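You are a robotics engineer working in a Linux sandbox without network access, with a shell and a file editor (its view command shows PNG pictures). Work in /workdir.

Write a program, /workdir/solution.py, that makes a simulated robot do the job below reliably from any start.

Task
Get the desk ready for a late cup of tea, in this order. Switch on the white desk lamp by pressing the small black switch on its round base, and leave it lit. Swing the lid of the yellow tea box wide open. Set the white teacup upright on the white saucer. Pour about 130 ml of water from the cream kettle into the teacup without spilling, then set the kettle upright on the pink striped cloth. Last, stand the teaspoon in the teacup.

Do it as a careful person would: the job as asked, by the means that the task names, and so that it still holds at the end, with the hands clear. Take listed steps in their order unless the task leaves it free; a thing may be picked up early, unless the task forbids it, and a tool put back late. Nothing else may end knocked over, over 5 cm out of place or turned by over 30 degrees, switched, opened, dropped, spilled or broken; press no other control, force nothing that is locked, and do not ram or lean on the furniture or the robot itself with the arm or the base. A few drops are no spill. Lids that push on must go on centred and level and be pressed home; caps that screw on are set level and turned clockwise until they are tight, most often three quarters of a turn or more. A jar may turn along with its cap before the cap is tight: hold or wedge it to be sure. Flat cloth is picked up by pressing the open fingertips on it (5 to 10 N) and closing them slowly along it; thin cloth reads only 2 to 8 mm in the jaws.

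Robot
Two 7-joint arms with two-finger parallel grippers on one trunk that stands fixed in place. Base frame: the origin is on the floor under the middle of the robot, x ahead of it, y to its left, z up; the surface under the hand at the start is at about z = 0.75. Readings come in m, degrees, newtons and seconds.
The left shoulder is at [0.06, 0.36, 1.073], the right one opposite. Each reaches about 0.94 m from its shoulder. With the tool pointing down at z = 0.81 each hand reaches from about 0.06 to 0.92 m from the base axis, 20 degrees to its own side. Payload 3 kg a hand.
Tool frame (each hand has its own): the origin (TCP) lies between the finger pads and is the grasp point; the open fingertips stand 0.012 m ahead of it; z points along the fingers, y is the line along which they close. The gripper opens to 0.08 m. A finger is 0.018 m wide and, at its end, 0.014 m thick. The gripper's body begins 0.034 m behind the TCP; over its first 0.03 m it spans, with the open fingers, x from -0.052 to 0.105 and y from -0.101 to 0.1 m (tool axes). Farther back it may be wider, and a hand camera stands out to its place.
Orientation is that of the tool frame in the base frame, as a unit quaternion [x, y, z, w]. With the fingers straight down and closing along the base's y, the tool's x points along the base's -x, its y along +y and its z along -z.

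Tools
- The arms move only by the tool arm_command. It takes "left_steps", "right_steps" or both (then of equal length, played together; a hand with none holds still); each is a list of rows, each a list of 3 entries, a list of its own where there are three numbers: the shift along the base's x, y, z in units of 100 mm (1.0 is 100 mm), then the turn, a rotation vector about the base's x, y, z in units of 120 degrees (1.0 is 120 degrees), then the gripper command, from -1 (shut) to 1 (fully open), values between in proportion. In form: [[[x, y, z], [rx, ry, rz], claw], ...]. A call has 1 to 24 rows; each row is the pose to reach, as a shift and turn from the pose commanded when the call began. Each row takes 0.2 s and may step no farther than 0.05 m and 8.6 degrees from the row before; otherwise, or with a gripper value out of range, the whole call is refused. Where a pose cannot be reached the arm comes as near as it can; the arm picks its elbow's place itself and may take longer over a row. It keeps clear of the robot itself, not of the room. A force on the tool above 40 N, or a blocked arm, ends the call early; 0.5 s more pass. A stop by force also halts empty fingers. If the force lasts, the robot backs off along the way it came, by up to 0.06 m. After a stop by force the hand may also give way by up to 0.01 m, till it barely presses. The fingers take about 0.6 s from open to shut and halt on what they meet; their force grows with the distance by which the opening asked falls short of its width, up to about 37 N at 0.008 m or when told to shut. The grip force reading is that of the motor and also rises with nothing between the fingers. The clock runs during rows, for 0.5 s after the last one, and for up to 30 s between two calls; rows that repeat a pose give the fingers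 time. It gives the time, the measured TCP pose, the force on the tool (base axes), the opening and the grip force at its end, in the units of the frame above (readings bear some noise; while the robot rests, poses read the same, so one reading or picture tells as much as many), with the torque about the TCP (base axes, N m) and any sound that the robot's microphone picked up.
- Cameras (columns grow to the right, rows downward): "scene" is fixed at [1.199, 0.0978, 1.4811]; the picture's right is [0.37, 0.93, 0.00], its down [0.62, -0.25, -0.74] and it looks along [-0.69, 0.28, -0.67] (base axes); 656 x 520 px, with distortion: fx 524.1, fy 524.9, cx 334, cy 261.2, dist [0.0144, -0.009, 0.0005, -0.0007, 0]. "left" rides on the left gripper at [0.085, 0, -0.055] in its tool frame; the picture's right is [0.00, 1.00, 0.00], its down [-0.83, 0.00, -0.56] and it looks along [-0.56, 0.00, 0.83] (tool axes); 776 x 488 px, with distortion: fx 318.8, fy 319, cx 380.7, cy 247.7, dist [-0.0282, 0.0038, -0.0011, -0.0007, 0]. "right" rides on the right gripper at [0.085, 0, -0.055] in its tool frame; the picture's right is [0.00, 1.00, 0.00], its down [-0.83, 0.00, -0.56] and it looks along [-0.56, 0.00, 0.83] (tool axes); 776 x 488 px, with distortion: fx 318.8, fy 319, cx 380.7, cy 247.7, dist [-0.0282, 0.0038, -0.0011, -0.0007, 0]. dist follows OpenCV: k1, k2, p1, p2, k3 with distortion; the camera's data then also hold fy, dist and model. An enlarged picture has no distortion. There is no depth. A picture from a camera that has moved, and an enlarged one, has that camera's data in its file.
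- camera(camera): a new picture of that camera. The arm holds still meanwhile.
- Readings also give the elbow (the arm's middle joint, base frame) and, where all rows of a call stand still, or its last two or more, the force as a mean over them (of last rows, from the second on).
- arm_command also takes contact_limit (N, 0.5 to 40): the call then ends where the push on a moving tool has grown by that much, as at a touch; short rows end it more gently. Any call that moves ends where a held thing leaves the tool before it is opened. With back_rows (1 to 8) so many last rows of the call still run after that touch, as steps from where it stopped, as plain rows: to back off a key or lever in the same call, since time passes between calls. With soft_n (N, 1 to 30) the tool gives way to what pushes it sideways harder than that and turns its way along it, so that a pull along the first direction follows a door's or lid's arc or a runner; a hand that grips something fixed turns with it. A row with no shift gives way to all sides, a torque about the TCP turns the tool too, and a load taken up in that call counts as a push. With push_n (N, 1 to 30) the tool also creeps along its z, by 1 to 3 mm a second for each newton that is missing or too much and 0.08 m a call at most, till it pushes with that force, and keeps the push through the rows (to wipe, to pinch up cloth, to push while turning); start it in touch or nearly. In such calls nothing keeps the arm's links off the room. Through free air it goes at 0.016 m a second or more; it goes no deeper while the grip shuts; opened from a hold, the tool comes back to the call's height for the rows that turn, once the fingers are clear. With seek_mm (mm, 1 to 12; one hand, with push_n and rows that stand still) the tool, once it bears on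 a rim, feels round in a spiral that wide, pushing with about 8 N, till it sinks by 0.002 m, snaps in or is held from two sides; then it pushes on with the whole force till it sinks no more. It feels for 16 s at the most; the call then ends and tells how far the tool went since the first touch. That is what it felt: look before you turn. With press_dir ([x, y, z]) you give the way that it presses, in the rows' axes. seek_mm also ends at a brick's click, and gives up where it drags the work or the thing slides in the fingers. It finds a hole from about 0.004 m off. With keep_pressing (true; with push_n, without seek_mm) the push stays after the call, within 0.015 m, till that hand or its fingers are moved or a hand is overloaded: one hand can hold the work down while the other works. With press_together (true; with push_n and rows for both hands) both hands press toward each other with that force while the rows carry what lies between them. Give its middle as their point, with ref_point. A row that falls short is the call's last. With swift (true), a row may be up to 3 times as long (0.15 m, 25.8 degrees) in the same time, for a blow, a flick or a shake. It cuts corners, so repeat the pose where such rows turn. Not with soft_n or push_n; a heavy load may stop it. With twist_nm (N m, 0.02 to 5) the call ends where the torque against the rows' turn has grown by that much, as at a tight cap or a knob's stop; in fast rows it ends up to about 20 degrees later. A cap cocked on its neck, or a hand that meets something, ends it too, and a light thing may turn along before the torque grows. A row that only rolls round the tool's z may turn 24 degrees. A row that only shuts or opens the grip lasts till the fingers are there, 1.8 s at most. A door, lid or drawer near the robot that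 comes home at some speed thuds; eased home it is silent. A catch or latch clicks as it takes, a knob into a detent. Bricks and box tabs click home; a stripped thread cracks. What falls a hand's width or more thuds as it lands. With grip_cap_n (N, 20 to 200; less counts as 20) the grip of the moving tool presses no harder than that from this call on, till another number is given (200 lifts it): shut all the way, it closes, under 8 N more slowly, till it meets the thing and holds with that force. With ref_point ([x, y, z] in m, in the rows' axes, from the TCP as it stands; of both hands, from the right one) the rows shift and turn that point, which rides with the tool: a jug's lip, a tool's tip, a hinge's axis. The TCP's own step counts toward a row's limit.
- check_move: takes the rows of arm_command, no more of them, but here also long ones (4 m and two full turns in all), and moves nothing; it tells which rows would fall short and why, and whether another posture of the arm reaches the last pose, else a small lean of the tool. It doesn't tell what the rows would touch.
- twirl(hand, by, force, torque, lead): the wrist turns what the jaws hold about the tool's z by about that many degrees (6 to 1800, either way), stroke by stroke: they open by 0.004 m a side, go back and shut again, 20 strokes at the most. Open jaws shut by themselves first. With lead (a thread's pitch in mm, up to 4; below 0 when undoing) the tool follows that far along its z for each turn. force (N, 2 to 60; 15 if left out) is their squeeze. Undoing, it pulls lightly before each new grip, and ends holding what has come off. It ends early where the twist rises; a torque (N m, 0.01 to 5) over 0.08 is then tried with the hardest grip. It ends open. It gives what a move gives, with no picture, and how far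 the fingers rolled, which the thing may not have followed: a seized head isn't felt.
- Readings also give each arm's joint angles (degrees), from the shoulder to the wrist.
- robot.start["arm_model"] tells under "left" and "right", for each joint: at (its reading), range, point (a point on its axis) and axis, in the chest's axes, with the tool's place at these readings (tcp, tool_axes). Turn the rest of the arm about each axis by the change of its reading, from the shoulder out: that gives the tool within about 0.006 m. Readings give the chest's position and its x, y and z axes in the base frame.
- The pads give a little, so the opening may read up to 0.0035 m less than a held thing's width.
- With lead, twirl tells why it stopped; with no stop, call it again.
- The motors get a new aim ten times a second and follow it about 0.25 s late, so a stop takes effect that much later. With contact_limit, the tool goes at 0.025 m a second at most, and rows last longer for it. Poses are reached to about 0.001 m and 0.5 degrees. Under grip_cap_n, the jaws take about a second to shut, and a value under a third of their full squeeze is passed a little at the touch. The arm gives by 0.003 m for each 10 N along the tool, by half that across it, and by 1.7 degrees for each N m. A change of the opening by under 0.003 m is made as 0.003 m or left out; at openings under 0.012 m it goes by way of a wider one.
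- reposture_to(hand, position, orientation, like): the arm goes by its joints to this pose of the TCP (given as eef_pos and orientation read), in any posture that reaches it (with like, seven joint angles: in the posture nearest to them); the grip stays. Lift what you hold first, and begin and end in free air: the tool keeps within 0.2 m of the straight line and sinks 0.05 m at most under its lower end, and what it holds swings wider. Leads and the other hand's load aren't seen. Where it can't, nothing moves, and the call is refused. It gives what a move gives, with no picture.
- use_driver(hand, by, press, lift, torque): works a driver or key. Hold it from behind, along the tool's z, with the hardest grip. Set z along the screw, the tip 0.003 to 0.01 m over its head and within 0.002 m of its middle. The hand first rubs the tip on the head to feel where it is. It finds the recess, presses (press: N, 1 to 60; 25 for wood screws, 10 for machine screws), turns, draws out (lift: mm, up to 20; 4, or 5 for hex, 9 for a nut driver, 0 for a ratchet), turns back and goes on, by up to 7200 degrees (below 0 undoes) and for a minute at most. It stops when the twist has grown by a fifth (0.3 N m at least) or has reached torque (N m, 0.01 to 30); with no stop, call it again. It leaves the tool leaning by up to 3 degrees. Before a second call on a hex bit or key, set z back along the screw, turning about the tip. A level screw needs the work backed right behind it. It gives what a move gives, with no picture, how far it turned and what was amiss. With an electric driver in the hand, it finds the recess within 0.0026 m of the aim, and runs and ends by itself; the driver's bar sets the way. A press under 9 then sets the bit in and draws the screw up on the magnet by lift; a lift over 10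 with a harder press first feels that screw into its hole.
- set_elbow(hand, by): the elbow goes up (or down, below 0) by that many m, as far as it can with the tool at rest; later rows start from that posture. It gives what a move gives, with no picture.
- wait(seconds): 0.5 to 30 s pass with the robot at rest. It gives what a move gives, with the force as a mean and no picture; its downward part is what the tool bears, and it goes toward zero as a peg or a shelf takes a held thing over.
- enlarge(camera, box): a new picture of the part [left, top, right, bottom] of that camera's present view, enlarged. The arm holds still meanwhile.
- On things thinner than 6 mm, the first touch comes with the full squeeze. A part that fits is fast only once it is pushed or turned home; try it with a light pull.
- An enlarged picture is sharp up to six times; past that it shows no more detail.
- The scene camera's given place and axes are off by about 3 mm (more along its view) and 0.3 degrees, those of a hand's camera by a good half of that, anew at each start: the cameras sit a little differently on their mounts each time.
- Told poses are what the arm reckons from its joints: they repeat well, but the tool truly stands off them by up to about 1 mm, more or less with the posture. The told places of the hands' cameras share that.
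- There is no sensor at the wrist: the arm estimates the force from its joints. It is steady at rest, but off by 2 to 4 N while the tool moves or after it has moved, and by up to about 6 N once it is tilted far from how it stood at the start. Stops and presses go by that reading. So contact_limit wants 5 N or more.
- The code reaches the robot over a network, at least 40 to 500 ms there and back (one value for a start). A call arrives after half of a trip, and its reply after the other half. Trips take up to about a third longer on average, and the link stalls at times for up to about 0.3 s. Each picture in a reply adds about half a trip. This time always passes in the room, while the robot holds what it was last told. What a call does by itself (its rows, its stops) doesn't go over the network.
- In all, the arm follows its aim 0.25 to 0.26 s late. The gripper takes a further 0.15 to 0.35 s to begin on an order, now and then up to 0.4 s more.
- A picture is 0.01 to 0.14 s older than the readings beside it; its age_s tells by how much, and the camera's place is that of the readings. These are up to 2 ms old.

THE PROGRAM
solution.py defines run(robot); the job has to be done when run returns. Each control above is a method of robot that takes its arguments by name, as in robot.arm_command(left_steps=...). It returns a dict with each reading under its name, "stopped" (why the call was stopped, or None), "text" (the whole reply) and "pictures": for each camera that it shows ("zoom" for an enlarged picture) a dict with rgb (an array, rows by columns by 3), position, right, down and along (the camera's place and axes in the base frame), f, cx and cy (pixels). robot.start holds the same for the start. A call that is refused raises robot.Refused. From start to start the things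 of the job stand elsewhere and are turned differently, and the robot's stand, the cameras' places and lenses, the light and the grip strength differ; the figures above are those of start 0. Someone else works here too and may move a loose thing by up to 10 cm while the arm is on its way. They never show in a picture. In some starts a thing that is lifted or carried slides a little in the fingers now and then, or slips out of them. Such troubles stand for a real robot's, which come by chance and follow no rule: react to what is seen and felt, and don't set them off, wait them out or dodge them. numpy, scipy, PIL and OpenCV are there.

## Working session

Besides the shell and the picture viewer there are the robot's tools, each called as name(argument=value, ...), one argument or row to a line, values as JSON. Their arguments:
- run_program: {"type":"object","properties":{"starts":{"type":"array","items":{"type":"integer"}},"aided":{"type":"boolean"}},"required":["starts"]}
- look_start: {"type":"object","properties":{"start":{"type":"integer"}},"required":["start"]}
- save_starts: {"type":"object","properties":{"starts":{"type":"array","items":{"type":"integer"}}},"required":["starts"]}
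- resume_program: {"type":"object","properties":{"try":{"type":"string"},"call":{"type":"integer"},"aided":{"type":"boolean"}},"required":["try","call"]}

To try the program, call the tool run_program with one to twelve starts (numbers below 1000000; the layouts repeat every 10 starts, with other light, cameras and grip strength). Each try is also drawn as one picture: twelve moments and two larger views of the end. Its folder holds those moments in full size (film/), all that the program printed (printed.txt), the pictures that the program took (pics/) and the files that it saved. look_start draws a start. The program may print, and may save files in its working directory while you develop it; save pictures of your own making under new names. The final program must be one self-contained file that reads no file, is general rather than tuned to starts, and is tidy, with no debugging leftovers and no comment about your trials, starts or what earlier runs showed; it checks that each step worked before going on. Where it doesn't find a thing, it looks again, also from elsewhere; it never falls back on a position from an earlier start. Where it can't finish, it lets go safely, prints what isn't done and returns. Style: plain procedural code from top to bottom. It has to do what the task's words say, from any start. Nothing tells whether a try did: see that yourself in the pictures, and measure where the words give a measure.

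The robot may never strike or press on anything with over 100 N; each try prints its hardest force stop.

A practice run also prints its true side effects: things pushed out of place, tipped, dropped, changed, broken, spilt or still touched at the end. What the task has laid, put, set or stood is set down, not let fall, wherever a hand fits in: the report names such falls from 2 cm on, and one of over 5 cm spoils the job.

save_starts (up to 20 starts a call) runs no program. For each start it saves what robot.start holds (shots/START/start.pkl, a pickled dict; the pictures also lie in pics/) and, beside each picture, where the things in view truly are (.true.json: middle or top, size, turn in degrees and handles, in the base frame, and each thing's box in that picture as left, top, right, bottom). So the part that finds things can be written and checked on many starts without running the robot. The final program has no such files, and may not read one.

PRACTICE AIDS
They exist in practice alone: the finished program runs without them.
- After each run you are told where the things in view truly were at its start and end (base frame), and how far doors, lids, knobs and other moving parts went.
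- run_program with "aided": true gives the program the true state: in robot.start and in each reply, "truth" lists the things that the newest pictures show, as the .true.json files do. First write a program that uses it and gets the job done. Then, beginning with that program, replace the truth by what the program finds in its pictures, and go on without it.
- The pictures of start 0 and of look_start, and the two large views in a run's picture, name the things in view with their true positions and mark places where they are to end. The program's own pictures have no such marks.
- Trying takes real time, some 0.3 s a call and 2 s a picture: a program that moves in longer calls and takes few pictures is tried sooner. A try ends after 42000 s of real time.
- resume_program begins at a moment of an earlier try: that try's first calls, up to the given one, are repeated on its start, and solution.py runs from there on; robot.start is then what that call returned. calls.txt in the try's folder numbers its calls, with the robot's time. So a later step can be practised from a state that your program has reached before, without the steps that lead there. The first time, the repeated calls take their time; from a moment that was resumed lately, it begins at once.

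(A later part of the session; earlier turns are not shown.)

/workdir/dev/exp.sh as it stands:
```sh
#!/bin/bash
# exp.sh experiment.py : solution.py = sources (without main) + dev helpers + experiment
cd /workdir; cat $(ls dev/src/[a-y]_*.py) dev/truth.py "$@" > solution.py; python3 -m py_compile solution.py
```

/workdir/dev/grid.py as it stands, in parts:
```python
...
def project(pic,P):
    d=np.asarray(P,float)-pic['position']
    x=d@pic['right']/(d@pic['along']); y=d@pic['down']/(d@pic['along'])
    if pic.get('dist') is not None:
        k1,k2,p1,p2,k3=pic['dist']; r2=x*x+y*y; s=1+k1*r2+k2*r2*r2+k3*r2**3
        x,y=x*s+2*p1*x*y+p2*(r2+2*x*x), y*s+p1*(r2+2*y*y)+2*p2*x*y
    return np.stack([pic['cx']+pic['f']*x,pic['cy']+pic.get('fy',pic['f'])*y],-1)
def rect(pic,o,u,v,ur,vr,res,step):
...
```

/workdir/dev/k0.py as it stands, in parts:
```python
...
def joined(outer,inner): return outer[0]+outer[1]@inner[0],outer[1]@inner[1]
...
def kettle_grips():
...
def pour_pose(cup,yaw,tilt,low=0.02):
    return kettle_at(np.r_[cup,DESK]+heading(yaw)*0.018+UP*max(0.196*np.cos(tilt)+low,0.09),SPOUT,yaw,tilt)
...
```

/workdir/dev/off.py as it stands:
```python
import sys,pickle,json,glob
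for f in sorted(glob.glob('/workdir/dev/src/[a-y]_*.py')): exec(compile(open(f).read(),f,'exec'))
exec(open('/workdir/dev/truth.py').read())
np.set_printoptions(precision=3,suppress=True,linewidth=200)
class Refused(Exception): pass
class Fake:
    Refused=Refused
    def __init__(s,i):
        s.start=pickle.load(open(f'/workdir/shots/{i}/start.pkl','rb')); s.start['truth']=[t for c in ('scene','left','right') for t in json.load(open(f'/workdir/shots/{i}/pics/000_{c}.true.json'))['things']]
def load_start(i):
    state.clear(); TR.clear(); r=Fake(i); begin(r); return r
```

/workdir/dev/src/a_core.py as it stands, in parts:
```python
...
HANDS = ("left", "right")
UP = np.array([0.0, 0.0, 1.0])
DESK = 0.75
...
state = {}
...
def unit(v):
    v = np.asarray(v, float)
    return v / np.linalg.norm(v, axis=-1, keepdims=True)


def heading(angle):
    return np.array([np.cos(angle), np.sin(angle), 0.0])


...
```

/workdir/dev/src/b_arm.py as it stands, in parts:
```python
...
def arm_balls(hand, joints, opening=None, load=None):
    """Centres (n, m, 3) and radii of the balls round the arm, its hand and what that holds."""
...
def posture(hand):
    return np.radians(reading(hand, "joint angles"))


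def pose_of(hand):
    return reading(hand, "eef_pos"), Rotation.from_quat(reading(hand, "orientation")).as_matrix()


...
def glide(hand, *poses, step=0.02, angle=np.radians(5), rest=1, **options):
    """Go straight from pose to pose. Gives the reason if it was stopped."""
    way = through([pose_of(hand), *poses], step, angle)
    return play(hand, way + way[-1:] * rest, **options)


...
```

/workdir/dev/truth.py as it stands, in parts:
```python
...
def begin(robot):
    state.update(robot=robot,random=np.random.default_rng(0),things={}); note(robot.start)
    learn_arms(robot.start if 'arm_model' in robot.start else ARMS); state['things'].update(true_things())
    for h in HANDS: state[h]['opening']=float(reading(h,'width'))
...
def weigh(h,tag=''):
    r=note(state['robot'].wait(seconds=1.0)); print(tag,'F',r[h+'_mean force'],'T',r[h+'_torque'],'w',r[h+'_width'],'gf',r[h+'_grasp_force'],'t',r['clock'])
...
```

```bash
cd /workdir; python3 dev/mont.py view/m.png 3 656 $(for i in 0 1 2 3 4 5; do echo shots/$i/pics/000_scene.png; done); cat dev/mont.py
```

```text
import cv2,sys,numpy as np
# mont.py out cols cellw files...
out,cols,cw=sys.argv[1],int(sys.argv[2]),int(sys.argv[3])
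ims=[]
for f in sys.argv[4:]:
    im=cv2.imread(f); s=cw/im.shape[1]
    im=cv2.resize(im,None,fx=s,fy=s,interpolation=cv2.INTER_AREA if s<1 else cv2.INTER_CUBIC)[:,:cw]
    if im.shape[1]<cw: im=np.pad(im,((0,0),(0,cw-im.shape[1]),(0,0)))
    lab='/'.join(f.split('/')[-3::2])[:-4]
    cv2.putText(im,lab,(3,12),0,0.4,(0,0,0),3); cv2.putText(im,lab,(3,12),0,0.4,(0,255,255),1)
    ims.append(im)
rows=[]
for i in range(0,len(ims),cols):
    r=ims[i:i+cols]; h=max(a.shape[0] for a in r)
    r=[np.pad(a,((0,h-a.shape[0]),(0,0),(0,0))) for a in r]+[np.zeros((h,cw,3),np.uint8)]*(cols-len(r))
    rows.append(np.hstack(r))
cv2.imwrite(out,np.vstack(rows))
```

View /workdir/view/m.png

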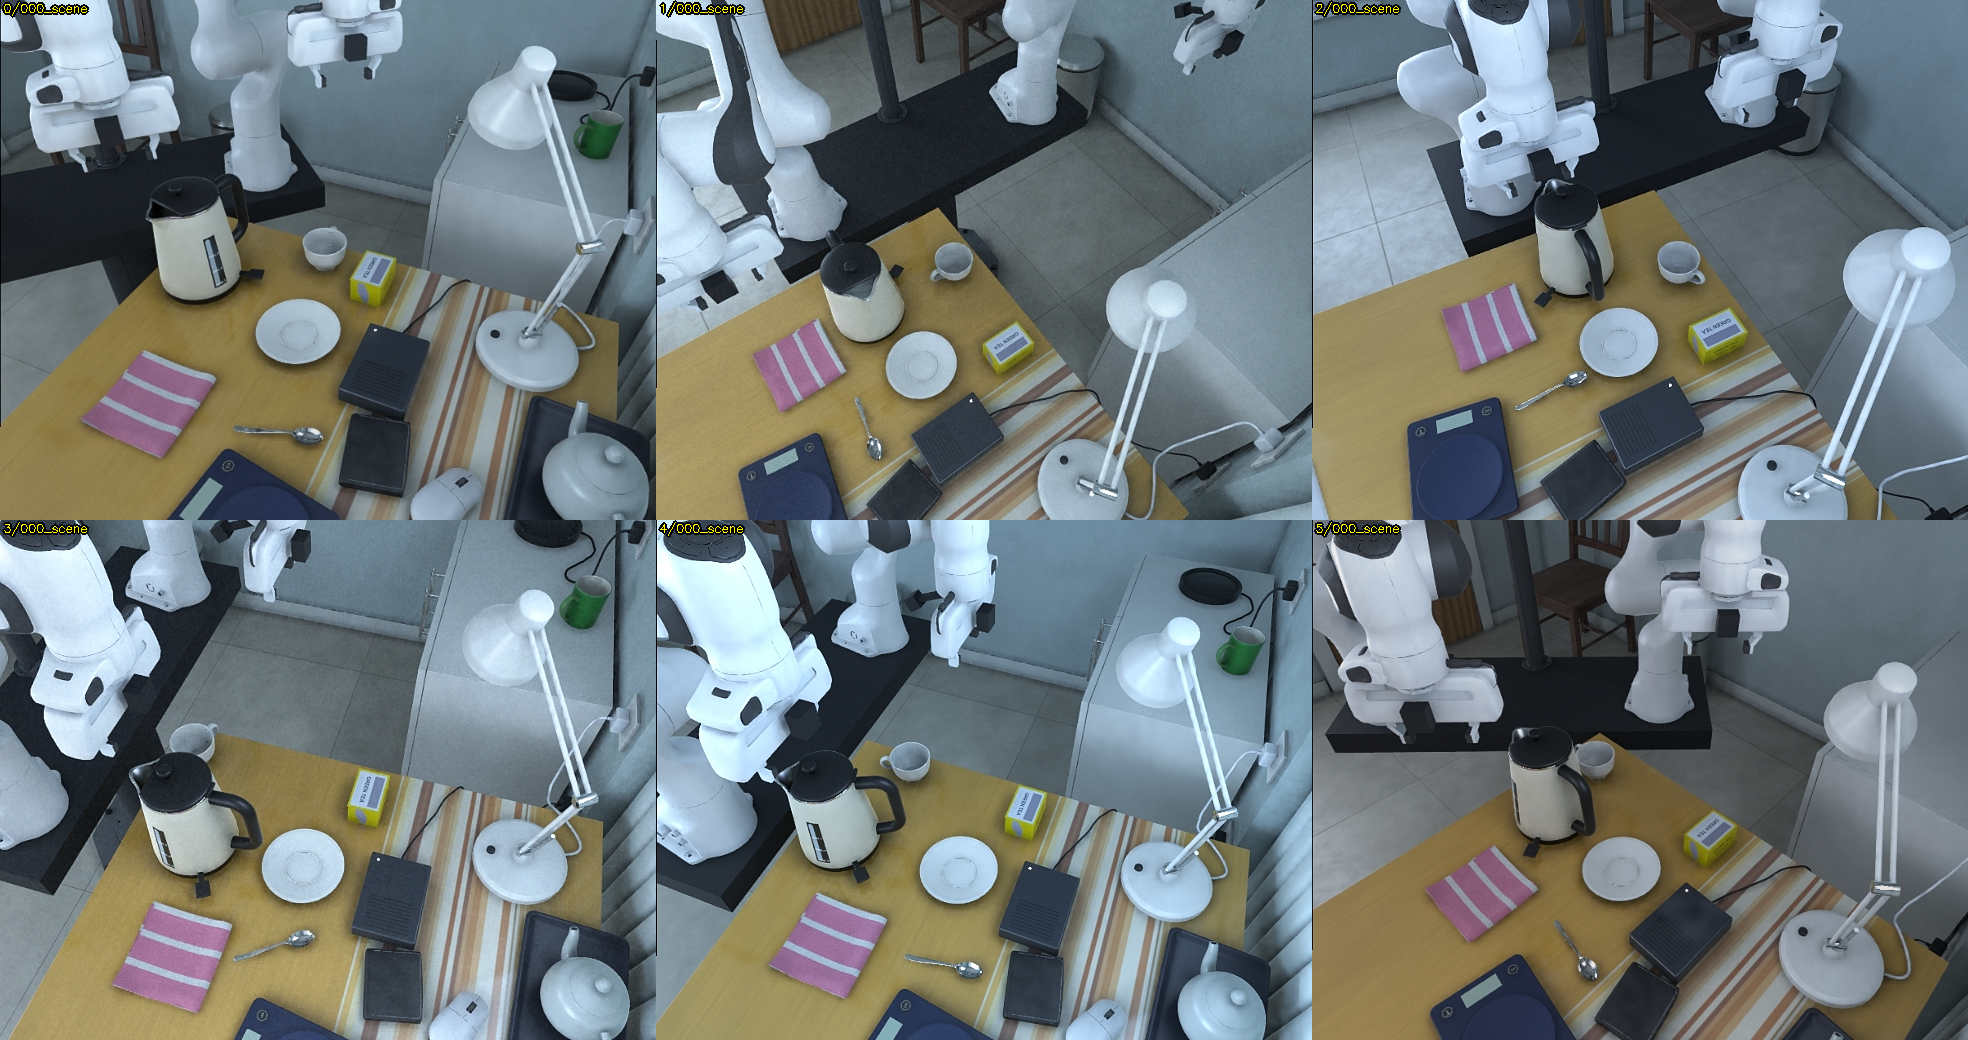

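```bash
cd /workdir; cat > /tmp/tab.py <<'E'
exec(open('/workdir/dev/off.py').read())
for i in list(range(10))+[10,11,12,20,21,22]:
    r=load_start(i); T=state['things']
    print(i,' '.join('%s(%.3f,%.3f,%d)'%(k[:3],v[0][0],v[0][1],np.degrees(v[1])) for k,v in T.items()),'eye',np.array(r.start['pictures']['scene']['position']).round(2))
E
python3 /tmp/tab.py; python3 dev/mont.py view/m.png 3 656 $(for i in 6 7 8 9 17 14; do echo shots/$i/pics/000_scene.png; done)
```

```text
0 ket(0.389,0.141,121) cup(0.446,0.383,140) sau(0.608,0.269,-45) spo(0.779,0.176,59) clo(0.643,0.007,0) box(0.544,0.445,-135) swi(0.749,0.585,0) lam(0.786,0.626,-190) eye [1.2  0.1  1.48]
1 ket(0.390,-0.369,177) cup(0.411,-0.150,-86) sau(0.570,-0.340,-90) spo(0.616,-0.496,-9) clo(0.410,-0.550,0) box(0.650,-0.170,-180) swi(0.893,-0.217,0) lam(0.948,-0.214,-235) eye [ 0.96 -0.44  1.79]
2 ket(0.360,-0.290,0) cup(0.473,-0.108,21) sau(0.570,-0.290,-90) spo(0.600,-0.440,90) clo(0.410,-0.500,0) box(0.650,-0.120,-180) swi(0.893,-0.166,0) lam(0.948,-0.163,-235) eye [ 1.04 -0.47  1.66]
3 ket(0.410,-0.340,0) cup(0.328,-0.159,69) sau(0.620,-0.340,-90) spo(0.618,-0.494,32) clo(0.460,-0.550,0) box(0.700,-0.170,-180) swi(0.943,-0.217,0) lam(0.998,-0.214,-235) eye [ 0.8  -0.78  1.71]
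4 ket(0.316,-0.300,21) cup(0.374,-0.092,-161) sau(0.570,-0.290,-90) spo(0.615,-0.468,6) clo(0.410,-0.500,0) box(0.650,-0.120,-180) swi(0.893,-0.167,0) lam(0.948,-0.164,-235) eye [ 0.81 -0.78  1.66]
5 ket(0.460,0.121,45) cup(0.328,0.206,-134) sau(0.608,0.269,-45) spo(0.768,0.191,35) clo(0.643,0.007,0) box(0.544,0.446,-135) swi(0.749,0.585,0) lam(0.786,0.626,-190) eye [1.21 0.31 1.59]
6 ket(0.360,-0.290,0) cup(0.463,-0.087,-145) sau(0.570,-0.290,-90) spo(0.615,-0.450,-21) clo(0.410,-0.500,0) box(0.650,-0.120,-180) swi(0.893,-0.166,0) lam(0.948,-0.163,-235) eye [ 0.8  -0.91  1.46]
7 ket(0.353,-0.333,179) cup(0.391,-0.102,-133) sau(0.593,-0.262,-180) spo(0.568,-0.475,168) clo(0.410,-0.500,0) box(0.650,-0.120,-180) swi(0.893,-0.167,0) lam(0.948,-0.164,-235) eye [ 0.95 -0.64  1.66]
8 ket(0.333,-0.137,80) cup(0.503,-0.038,2) sau(0.570,-0.240,-90) spo(0.604,-0.439,170) clo(0.410,-0.450,0) box(0.650,-0.070,-180) swi(0.893,-0.116,0) lam(0.948,-0.113,-235) eye [ 1.14 -0.35  1.54]
9 ket(0.360,-0.290,0) cup(0.391,-0.116,-96) sau(0.570,-0.290,-90) spo(0.590,-0.411,-5) clo(0.410,-0.500,0) box(0.650,-0.120,-180) swi(0.893,-0.166,0) lam(0.948,-0.163,-235) eye [0.89 0.51 1.75]
10 ket(0.389,0.141,121) cup(0.446,0.383,140) sau(0.608,0.269,-45) spo(0.778,0.176,59) clo(0.643,0.007,0) box(0.544,0.446,-135) swi(0.749,0.585,0) lam(0.786,0.626,-190) eye [0.97 0.55 1.72]
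11 ket(0.390,-0.369,177) cup(0.411,-0.150,-86) sau(0.570,-0.340,-90) spo(0.616,-0.496,-8) clo(0.410,-0.550,0) box(0.650,-0.170,-180) swi(0.893,-0.216,0) lam(0.948,-0.213,-235) eye [ 1.01 -0.52  1.72]
12 ket(0.360,-0.290,0) cup(0.473,-0.108,21) sau(0.570,-0.290,-90) spo(0.600,-0.440,90) clo(0.410,-0.500,0) box(0.650,-0.120,-180) swi(0.893,-0.166,0) lam(0.948,-0.163,-235) eye [0.67 0.82 1.56]
20 ket(0.389,0.141,121) cup(0.446,0.383,140) sau(0.608,0.269,-45) spo(0.778,0.176,59) clo(0.643,0.007,0) box(0.544,0.446,-135) swi(0.749,0.585,0) lam(0.786,0.626,-190) eye [ 0.83 -0.24  1.54]
21 ket(0.390,-0.369,177) cup(0.411,-0.150,-86) sau(0.570,-0.340,-90) spo(0.616,-0.496,-8) clo(0.410,-0.550,0) box(0.650,-0.170,-180) swi(0.893,-0.216,0) lam(0.948,-0.213,-235) eye [ 0.95 -0.57  1.72]
22 ket(0.360,-0.290,0) cup(0.473,-0.108,21) sau(0.570,-0.290,-90) spo(0.600,-0.440,90) clo(0.410,-0.500,0) box(0.650,-0.120,-180) swi(0.893,-0.167,0) lam(0.948,-0.164,-235) eye [ 0.94 -0.81  1.52]
```

View /workdir/view/m.png

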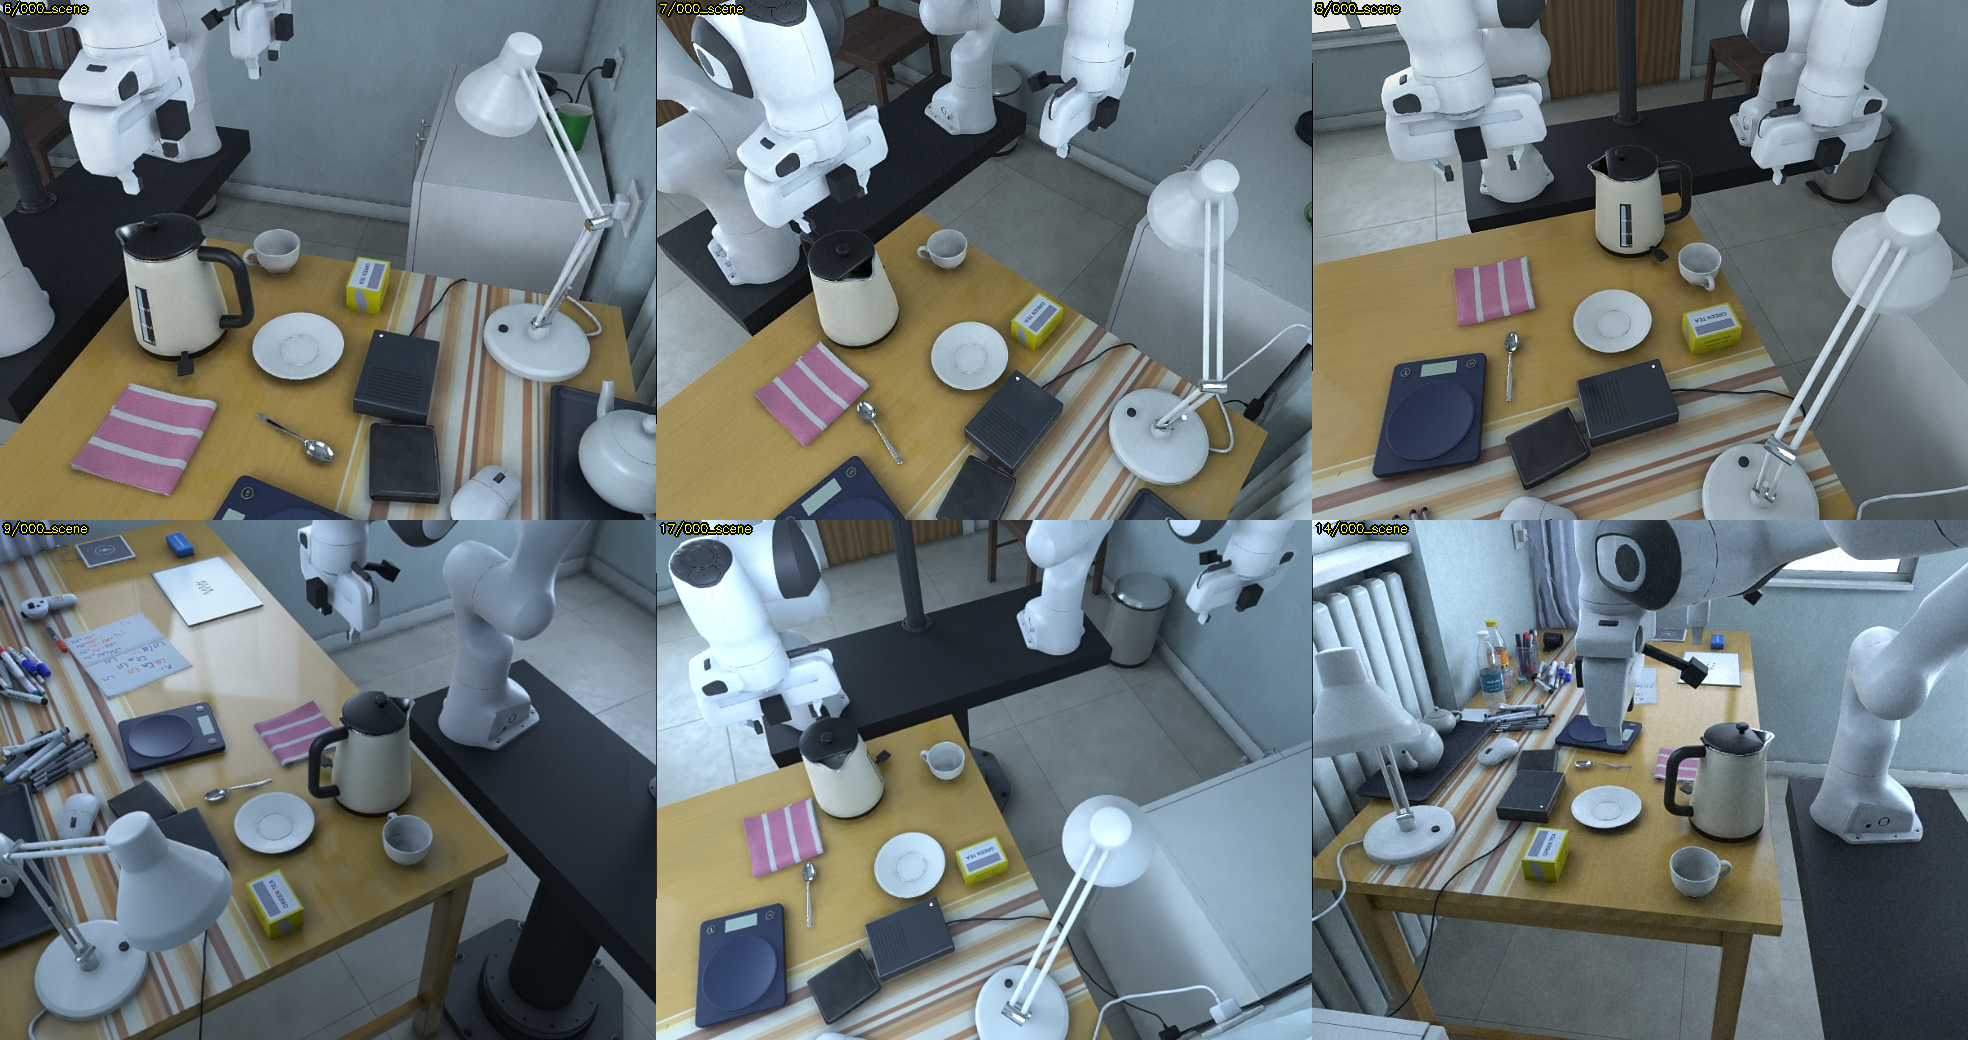

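```bash
cd /workdir; cat runs/022_start2/printed.txt | cut -c1-200 | head -30; cat > dev/e14.py <<'E'
def run(robot):
    begin(robot); h='right'
    g=[g for g in kettle_grips() if g['tag']==(-1,0)][0]['grip']
    cup=np.array([0.5687,-0.290]); y=np.radians(-120); state[h]['opening']=0
    P=lambda t,dz=0:(lambda q:(q[0]+UP*dz,q[1]))(joined(pour_pose(cup,y,np.radians(t),0.03),g))
    t0=time.time()
    for ex in (50,52,54,47,53,50):
        glide(h,P(ex),step=0.005,angle=0.02); weigh(h,('ex',ex))
        glide(h,P(44),step=0.005,angle=0.02); weigh(h,'   ref a'); weigh(h,'   ref b')
        glide(h,P(44,0.012),step=0.005); weigh(h,'   up   '); 
        glide(h,P(44),step=0.005); weigh(h,'   down '); print(time.time()-t0)
    print(state['readings']['text'])
E
dev/exp.sh dev/k0.py dev/e14.py
```

```text
(60, 99.7, [-1.2, 3.3, -15.8], [0.04, 0.09, 0.22], []) kettle {'centre': [0.492, -0.433, 0.926], 'yaw': -126.0, 'tilt': 61} {}
(64, 102.7, [-1.6, 2.3, -16.1], [0.05, -0.03, 0.07], []) kettle {'centre': [0.495, -0.429, 0.924], 'yaw': -126.0, 'tilt': 65} {}
(67, 105.2, [-1.9, 2.1, -15.4], [0.07, -0.19, 0.07], []) kettle {'centre': [0.496, -0.426, 0.921], 'yaw': -128.0, 'tilt': 68} {}
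(68, 107.0, [-1.6, 2.2, -16.1], [0.24, -0.1, -0.02], []) kettle {'centre': [0.496, -0.425, 0.921], 'yaw': -127.0, 'tilt': 69} {}
(69, 108.9, [-0.4, 1.5, -16.0], [0.21, -0.09, 0.09], []) kettle {'centre': [0.497, -0.424, 0.92], 'yaw': -127.0, 'tilt': 70} {}
(70, 110.7, [-3.0, 1.8, -15.7], [0.25, -0.01, -0.09], []) kettle {'centre': [0.498, -0.422, 0.92], 'yaw': -128.0, 'tilt': 71} {}
(71, 112.6, [-1.2, 1.8, -15.8], [0.21, -0.09, 0.11], []) kettle {'centre': [0.5, -0.421, 0.918], 'yaw': -129.0, 'tilt': 72} {}
(71, 114.2, [-2.3, 2.4, -15.4], [0.19, 0.0, 0.05], []) kettle {'centre': [0.498, -0.421, 0.919], 'yaw': -127.0, 'tilt': 72} {}
(72, 116.3, [-2.1, 1.9, -15.4], [0.26, -0.04, 0.05], []) kettle {'centre': [0.5, -0.421, 0.917], 'yaw': -130.0, 'tilt': 73} {}
(72, 118.0, [-1.1, 1.0, -15.4], [0.33, 0.04, 0.11], []) kettle {'centre': [0.499, -0.419, 0.917], 'yaw': -128.0, 'tilt': 73} {}
(73, 119.8, [-1.4, 1.8, -15.9], [0.35, 0.09, -0.1], []) kettle {'centre': [0.5, -0.419, 0.92], 'yaw': -130.0, 'tilt': 74} {}
(73, 121.5, [-2.3, 2.9, -14.6], [0.27, -0.14, 0.04], []) kettle {'centre': [0.5, -0.419, 0.918], 'yaw': -129.0, 'tilt': 74} {}
 F [-1.22, 1.84, -15.2] T [-0.11, 0.21, 0.07] w 0.0227 gf 38.1 t 125.8
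 kettle {'centre': [0.492, -0.433, 0.927], 'yaw': -125.0, 'tilt': 59} {}
```

resume_program(
  try="020_start2",
  call=55,
  aided=true,
)

```text
start 2: the program ran to its end; ended at 191 s after 54 calls; force stops 0; side effects: kettle tipped; kettle is still touched; picture: runs/026_start2/film.png
truly, at the start (base frame, m): desk lamp switch middle [0.893, -0.166, 0.772], slid to -0.0 (shut 0.0, open 0.002); tea box lid middle [0.649, -0.12, 0.8], turned to -0.0 degrees (shut 0.0, open 115.0); teacup middle [0.485, -0.103, 0.781], turned 21.0 degrees; saucer middle [0.57, -0.29, 0.76], turned -90.0 degrees; kettle middle [0.391, -0.29, 0.848], turned 0.0 degrees; dish cloth middle [0.41, -0.5, 0.753], its own corners [[0.334, -0.423, 0.751], [0.333, -0.43, 0.753], [0.337, -0.429, 0.754], [0.341, -0.426, 0.756]], 27% lying open; teaspoon middle [0.6, -0.44, 0.757], turned 90.0 degrees; kettle lid middle [0.363, -0.289, 0.949], turned to -0.0 degrees (shut 0.0, open 82.0); kettle switch middle [0.415, -0.387, 0.772], turned to -0.0 degrees (shut 0.0, open 14.0); scale power key middle [0.588, -0.554, 0.766], slid to -0.0 (shut 0.0, open 0.002); tea box middle [0.65, -0.12, 0.774], turned -90.0 degrees
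truly, at the end (base frame, m): desk lamp switch middle [0.893, -0.166, 0.772], slid to -0.0 (shut 0.0, open 0.002); tea box lid middle [0.649, -0.12, 0.8], turned to -0.0 degrees (shut 0.0, open 115.0); teacup middle [0.581, -0.286, 0.787], turned 19.0 degrees; saucer middle [0.57, -0.29, 0.76], turned -90.0 degrees; kettle middle [0.489, -0.44, 0.927], turned -124.0 degrees; dish cloth middle [0.41, -0.5, 0.753], its own corners [[0.334, -0.423, 0.751], [0.333, -0.43, 0.753], [0.337, -0.429, 0.754], [0.341, -0.426, 0.756]], 27% lying open; teaspoon middle [0.6, -0.44, 0.757], turned 90.0 degrees; kettle lid middle [0.53, -0.358, 0.978], turned to -0.0 degrees (shut 0.0, open 82.0); kettle switch middle [0.373, -0.456, 0.884], turned to -0.0 degrees (shut 0.0, open 14.0); tea box middle [0.65, -0.12, 0.774], turned -90.0 degrees; game console middle [0.74, -0.31, 0.767], turned -90.0 degrees; scale power key middle [0.588, -0.554, 0.766], slid to -0.0 (shut 0.0, open 0.002); scale tare key middle [0.573, -0.665, 0.766], slid to -0.0 (shut 0.0, open 0.002); desk scale middle [0.656, -0.62, 0.759], turned -98.0 degrees; desk lamp middle [0.89, -0.081, 0.978], turned -145.0 degrees; wallet middle [0.775, -0.45, 0.759], turned -78.0 degrees
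truly, parts that move: desk lamp switch slides from 0 (shut) to 2 (open) mm: -0 at the start, -0 to -0 on the way, -0 at the end; tea box lid turns from 0 (shut) to 115 (open) degrees: -0 at the start, -0 to -0 on the way, -0 at the end; kettle lid turns from 0 (shut) to 82 (open) degrees: -0 at the start, -0 to -0 on the way, -0 at the end; kettle switch turns from 0 (shut) to 14 (open) degrees: -0 at the start, -0 to -0 on the way, -0 at the end; scale power key slides from 0 (shut) to 2 (open) mm: -0 at the start, -0 to -0 on the way, -0 at the end; scale tare key slides from 0 (shut) to 2 (open) mm: -0 at the start, -0 to -0 on the way, -0 at the end
 127.7
46.57481598854065
('ex', 54) F [-2.49, 2.02, -15.3] T [-0.39, 0.24, 0.04] w 0.0227 gf 38.0 t 132.1
   ref a F [-0.92, 2.53, -15.93] T [-0.37, 0.5, 0.04] w 0.0227 gf 38.3 t 136.4
   ref b F [-0.92, 2.53, -15.92] T [-0.37, 0.5, 0.02] w 0.0227 gf 37.8 t 138.1
   up    F [-2.54, 2.06, -15.81] T [-0.46, 0.46, -0.15] w 0.0227 gf 38.0 t 141.3
   down  F [-1.22, 1.31, -15.3] T [-0.32, 0.3, 0.13] w 0.0227 gf 38.4 t 144.4
68.05046010017395
('ex', 47) F [-1.87, 1.98, -15.85] T [-0.34, 0.24, -0.04] w 0.0227 gf 38.3 t 147.6
   ref a F [-0.8, 3.24, -14.56] T [-0.51, 0.42, 0.16] w 0.0227 gf 37.9 t 150.8
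   ref b F [-0.82, 3.24, -14.55] T [-0.51, 0.43, 0.17] w 0.0227 gf 38.1 t 152.5
   up    F [-2.24, 2.32, -15.57] T [-0.45, 0.48, -0.22] w 0.0227 gf 37.9 t 155.7
   down  F [-1.38, 2.32, -15.15] T [-0.36, 0.43, 0.23] w 0.0227 gf 38.1 t 158.8
85.3582034111023
('ex', 53) F [-1.84, 2.55, -16.11] T [-0.22, 0.32, 0.08] w 0.0227 gf 38.1 t 163.0
   ref a F [-2.01, 2.21, -15.31] T [-0.38, 0.46, -0.03] w 0.0227 gf 37.8 t 167.2
   ref b F [-2.03, 2.21, -15.3] T [-0.36, 0.45, -0.02] w 0.0227 gf 37.8 t 168.9
   up    F [-1.53, 3.11, -15.03] T [-0.49, 0.29, 0.1] w 0.0227 gf 38.5 t 172.0
   down  F [-1.42, 1.58, -15.25] T [-0.41, 0.38, 0.15] w 0.0227 gf 38.0 t 175.2
105.98141384124756
('ex', 50) F [-1.75, 2.56, -16.41] T [-0.29, 0.29, 0.02] w 0.0227 gf 37.9 t 179.0
   ref a F [-1.89, 2.3, -14.76] T [-0.51, 0.38, 0.05] w 0.0227 gf 37.8 t 182.7
   ref b F [-1.9, 2.18, -14.7] T [-0.5, 0.38, 0.04] w 0.0227 gf 37.8 t 184.4
   up    F [-2.04, 2.15, -15.61] T [-0.36, 0.43, -0.17] w 0.0227 gf 38.1 t 187.6
   down  F [-1.48, 2.14, -15.33] T [-0.53, 0.41, 0.1] w 0.0227 gf 37.8 t 190.7
125.71378827095032
clock: 190.7
left_eef_pos: [0.5504, -0.1784, 0.9169]
left_orientation: [-0.103, 0.868, -0.461, -0.152]
left_force: [0.5, -0.5, 0.5]
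left_mean force: [0.49, -0.53, 0.54]
left_torque: [0.18, 0.1, -0.09]
left_width: 0.0304
left_grasp_force: 0.1
left_joint angles: [48.3, 36.9, -10.2, 98.0, 87.5, 52.9, -8.8]
left_elbow: [0.24, 0.18, 1.2771]
right_eef_pos: [0.4692, -0.4686, 1.0229]
right_orientation: [-0.557, -0.562, 0.008, 0.611]
right_force: [-1.6, 2.2, -15.3]
right_mean force: [-1.48, 2.14, -15.33]
right_torque: [-0.53, 0.41, 0.1]
right_width: 0.0227
right_grasp_force: 37.8
right_joint angles: [-2.5, 30.3, -27.5, 97.7, 26.6, 130.7, 54.3]
right_elbow: [0.2811, -0.4081, 1.3089]
chest position: [0.0002, -0.0003, 1.073]
chest axes: [[1.0, 0.0, -0.0002], [0.0, 1.0, 0.0002], [0.0002, -0.0002, 1.0]]
```

```bash
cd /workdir
cat > /tmp/g.py <<'E'
exec(open('/workdir/dev/off.py').read())
import grid
ims=[]
for i in range(60):
    r=load_start(i); c,y=state['things']['kettle']; C=np.r_[c,DESK]
    best=None
    for cam,pic in r.start['pictures'].items():
        pic={k:(np.array(v) if isinstance(v,list) else v) for k,v in pic.items()}
        n=heading(y-np.pi/2); d=pic['position']-(C+n*0.07+UP*0.09); s=unit(d)@n
        q=grid.project(pic,C+n*0.07+UP*0.09); H,W=pic['rgb'].shape[:2]
        if s>0.2 and 0<q[0]<W and 0<q[1]<H and -d@pic['along']>0:
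            sc=s*pic['f']/np.linalg.norm(d)
            if best is None or sc>best[0]: best=(sc,pic)
    if best:
        im=grid.rect(best[1],C+n*0.079,heading(y),UP-0.085*n,(-0.03,0.03),(0.0,0.18),0.0005,0.04); cv2.putText(im,str(i),(40,14),0,0.5,(0,0,255),1); ims.append(im)
print(len(ims))
while len(ims)%15: ims.append(ims[0]*0)
cv2.imwrite('/workdir/view/m.png',np.vstack([np.hstack(ims[i:i+15]) for i in range(0,len(ims),15)]))
E
cd dev && PYTHONPATH=. python3 /tmp/g.py
```

```text
Traceback (most recent call last):
  File "/tmp/g.py", line 1, in <module>
    exec(open('/workdir/dev/off.py').read())
    ~~~~^^^^^^^^^^^^^^^^^^^^^^^^^^^^^^^^^^^^
  File "<string>", line 2, in <module>
  File "/workdir/dev/src/a_core.py", line 2, in <module>
    import cv2
ModuleNotFoundError: No module named 'cv2'
```

View /workdir/view/m.png

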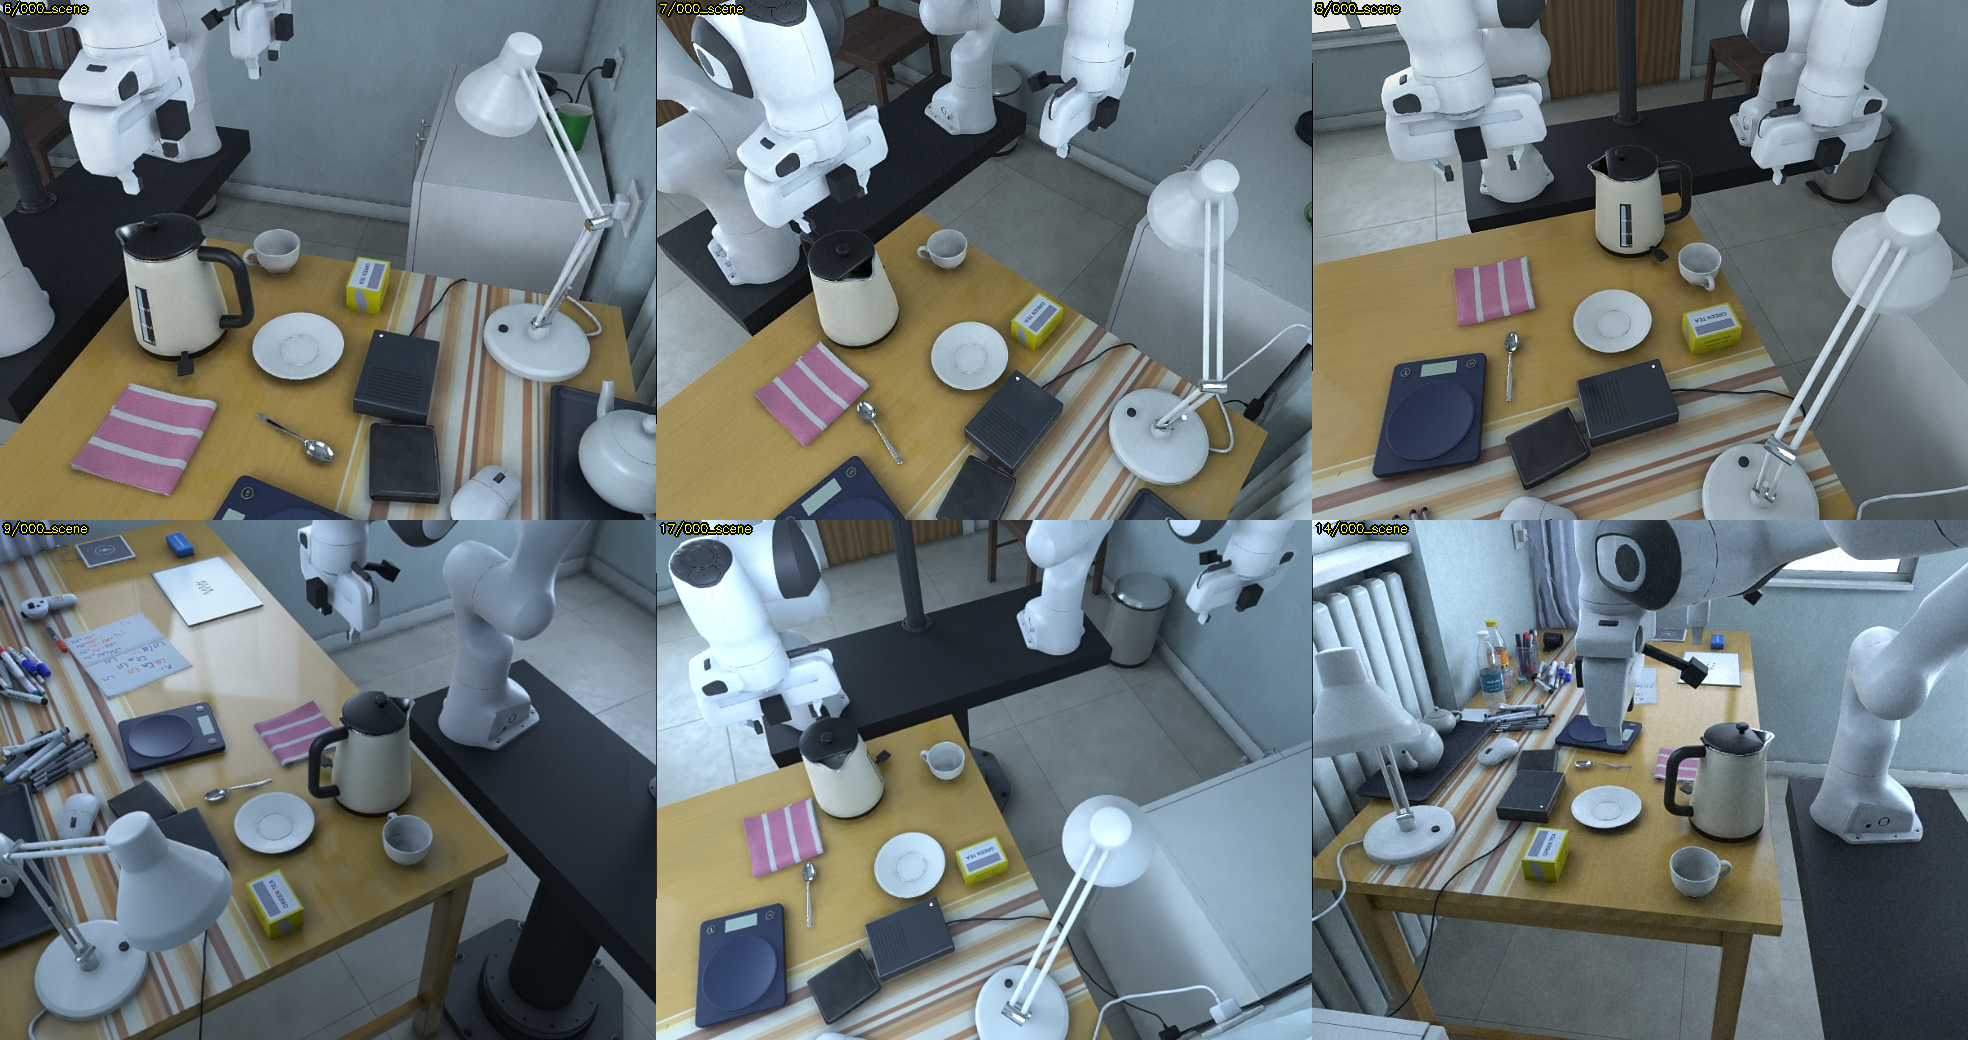

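```bash
cd /workdir; sed -i '1i import sys; sys.path.insert(0,"/workdir/dev")' dev/off.py; python3 /tmp/g.py
```

```text
37
```

View /workdir/view/m.png

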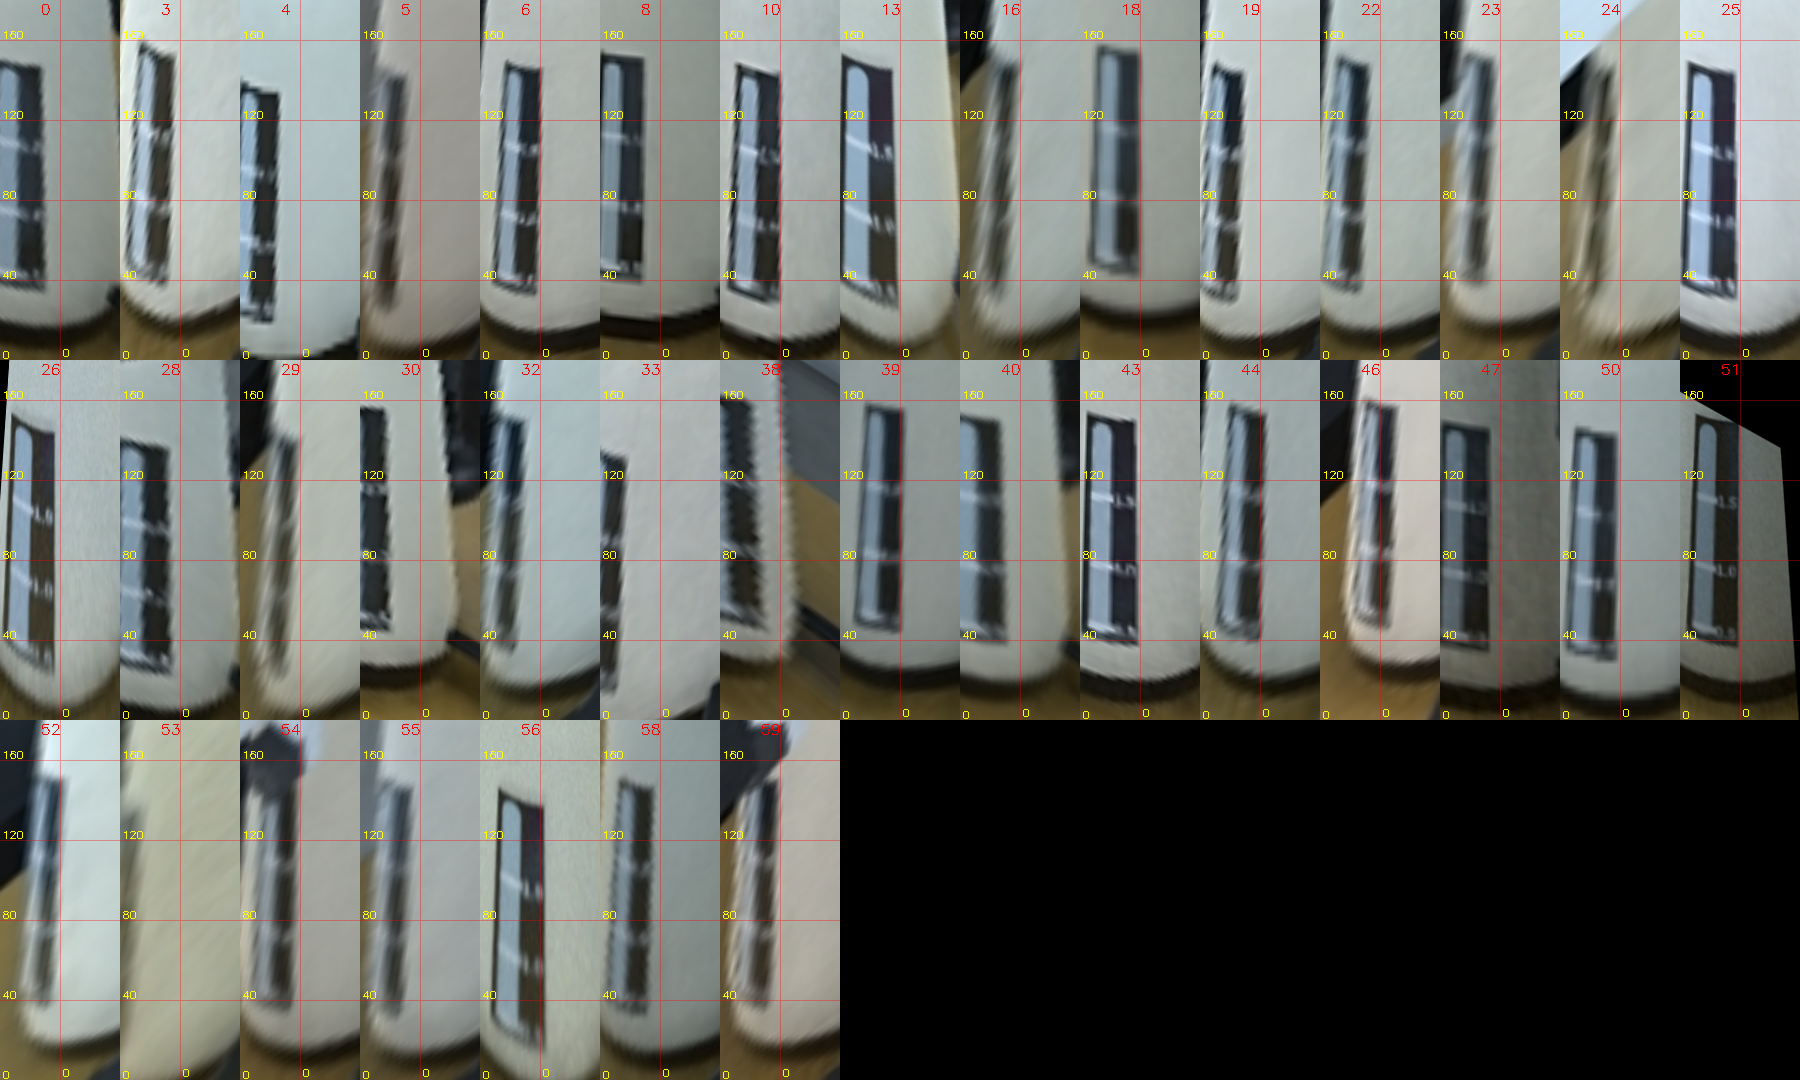

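```bash
cd /workdir
cat > /tmp/w.py <<'E'
exec(open('/workdir/dev/off.py').read())
def floor(i,uv,z=0):
    p=load_start(i).start['pictures']['scene']
    for u,v in uv:
        d=np.array(p['along'])+(u-p['cx'])/p['f']*np.array(p['right'])+(v-p['cy'])/p['f']*np.array(p['down']); e=np.array(p['position'])
        print(i,(e+d*(z-e[2])/d[2]).round(2))
floor(3,[(250,105),(420,125)]); floor(6,[(250,207),(410,217)]); floor(1,[(450,90),(545,205)]); floor(0,[(325,172),(430,192)])
floor(3,[(420,120),(600,135),(460,10)],0.83)
floor(3,[(600,300),(235,215),(0,500)],0.75)
for i in range(0,60,3):
    r=load_start(i); out=[]
    for h in HANDS:
        c,rad=arm_balls(h,posture(h)[None]); out+=[(np.abs(c[0,:,1])+rad).max(),(c[0,:,0]-rad).min(),(c[0,:,2]+rad).max()]
    print(i,np.array(out).round(2),pose_of('left')[0],pose_of('right')[0])
E
python3 /tmp/w.py
```

```text
3 [-0.12  1.1   0.  ]
3 [0.64 1.18 0.  ]
6 [-0.17  1.17  0.  ]
6 [0.57 1.28 0.  ]
1 [-0.47  1.33 -0.  ]
1 [0.36 1.16 0.  ]
0 [-0.99  0.92  0.  ]
0 [-0.63  1.34  0.  ]
3 [0.71 0.24 0.83]
3 [1.11 0.3  0.83]
3 [0.74 0.71 0.83]
3 [ 1.14 -0.08  0.75]
3 [ 0.38 -0.07  0.75]
3 [ 0.23 -0.72  0.75]
0 [ 0.57 -0.18  1.47  0.48 -0.08  1.48] [0.354 0.463 1.101] [0.406 0.057 1.054]
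3 [ 0.48 -0.08  1.5   0.5  -0.16  1.48] [ 0.485 -0.003  1.116] [ 0.388 -0.362  1.115]
6 [ 0.48 -0.09  1.5   0.5  -0.15  1.49] [0.407 0.055 1.103] [ 0.413 -0.351  1.111]
9 [ 0.62 -0.08  1.48  0.49 -0.16  1.48] [0.451 0.513 1.045] [ 0.39  -0.368  1.104]
12 [ 0.63 -0.09  1.49  0.49 -0.13  1.49] [0.448 0.52  1.069] [ 0.44  -0.361  1.117]
15 [ 0.87 -0.09  1.5   0.48 -0.09  1.5 ] [0.196 0.757 1.114] [0.483 0.042 1.134]
18 [ 0.48 -0.09  1.49  0.51 -0.13  1.5 ] [0.406 0.061 1.056] [ 0.437 -0.4    1.144]
21 [ 0.59 -0.08  1.48  0.64 -0.12  1.49] [0.461 0.483 1.048] [ 0.39  -0.535  1.103]
24 [ 0.49 -0.08  1.47  0.54 -0.08  1.5 ] [0.59  0.028 1.087] [ 0.516 -0.435  1.089]
27 [ 0.49 -0.08  1.46  0.49 -0.14  1.47] [0.634 0.022 1.095] [ 0.41  -0.352  1.066]
30 [ 0.56 -0.16  1.49  0.48 -0.09  1.48] [0.377 0.453 1.144] [0.485 0.004 1.071]
33 [ 0.48 -0.08  1.49  0.56 -0.14  1.47] [ 0.483 -0.038  1.124] [ 0.389 -0.451  1.06 ]
36 [ 0.48 -0.09  1.5   0.52 -0.1   1.49] [0.408 0.047 1.099] [ 0.462 -0.413  1.087]
39 [ 0.49 -0.08  1.47  0.49 -0.16  1.47] [0.561 0.027 1.078] [ 0.387 -0.369  1.063]
42 [ 0.48 -0.08  1.5   0.49 -0.14  1.48] [0.485 0.    1.125] [ 0.415 -0.33   1.09 ]
45 [ 0.58 -0.19  1.47  0.48 -0.08  1.48] [0.339 0.467 1.137] [0.477 0.091 1.107]
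48 [ 0.67 -0.09  1.51  0.49 -0.12  1.48] [0.431 0.557 1.149] [ 0.438 -0.314  1.054]
51 [ 0.48 -0.09  1.5   0.57 -0.11  1.49] [0.485 0.002 1.142] [ 0.445 -0.458  1.09 ]
54 [ 0.49 -0.09  1.47  0.58 -0.09  1.5 ] [0.616 0.002 1.137] [ 0.497 -0.473  1.095]
57 [ 0.49 -0.08  1.49  0.55 -0.08  1.48] [0.592 0.028 1.15 ] [ 0.53  -0.441  1.043]
```

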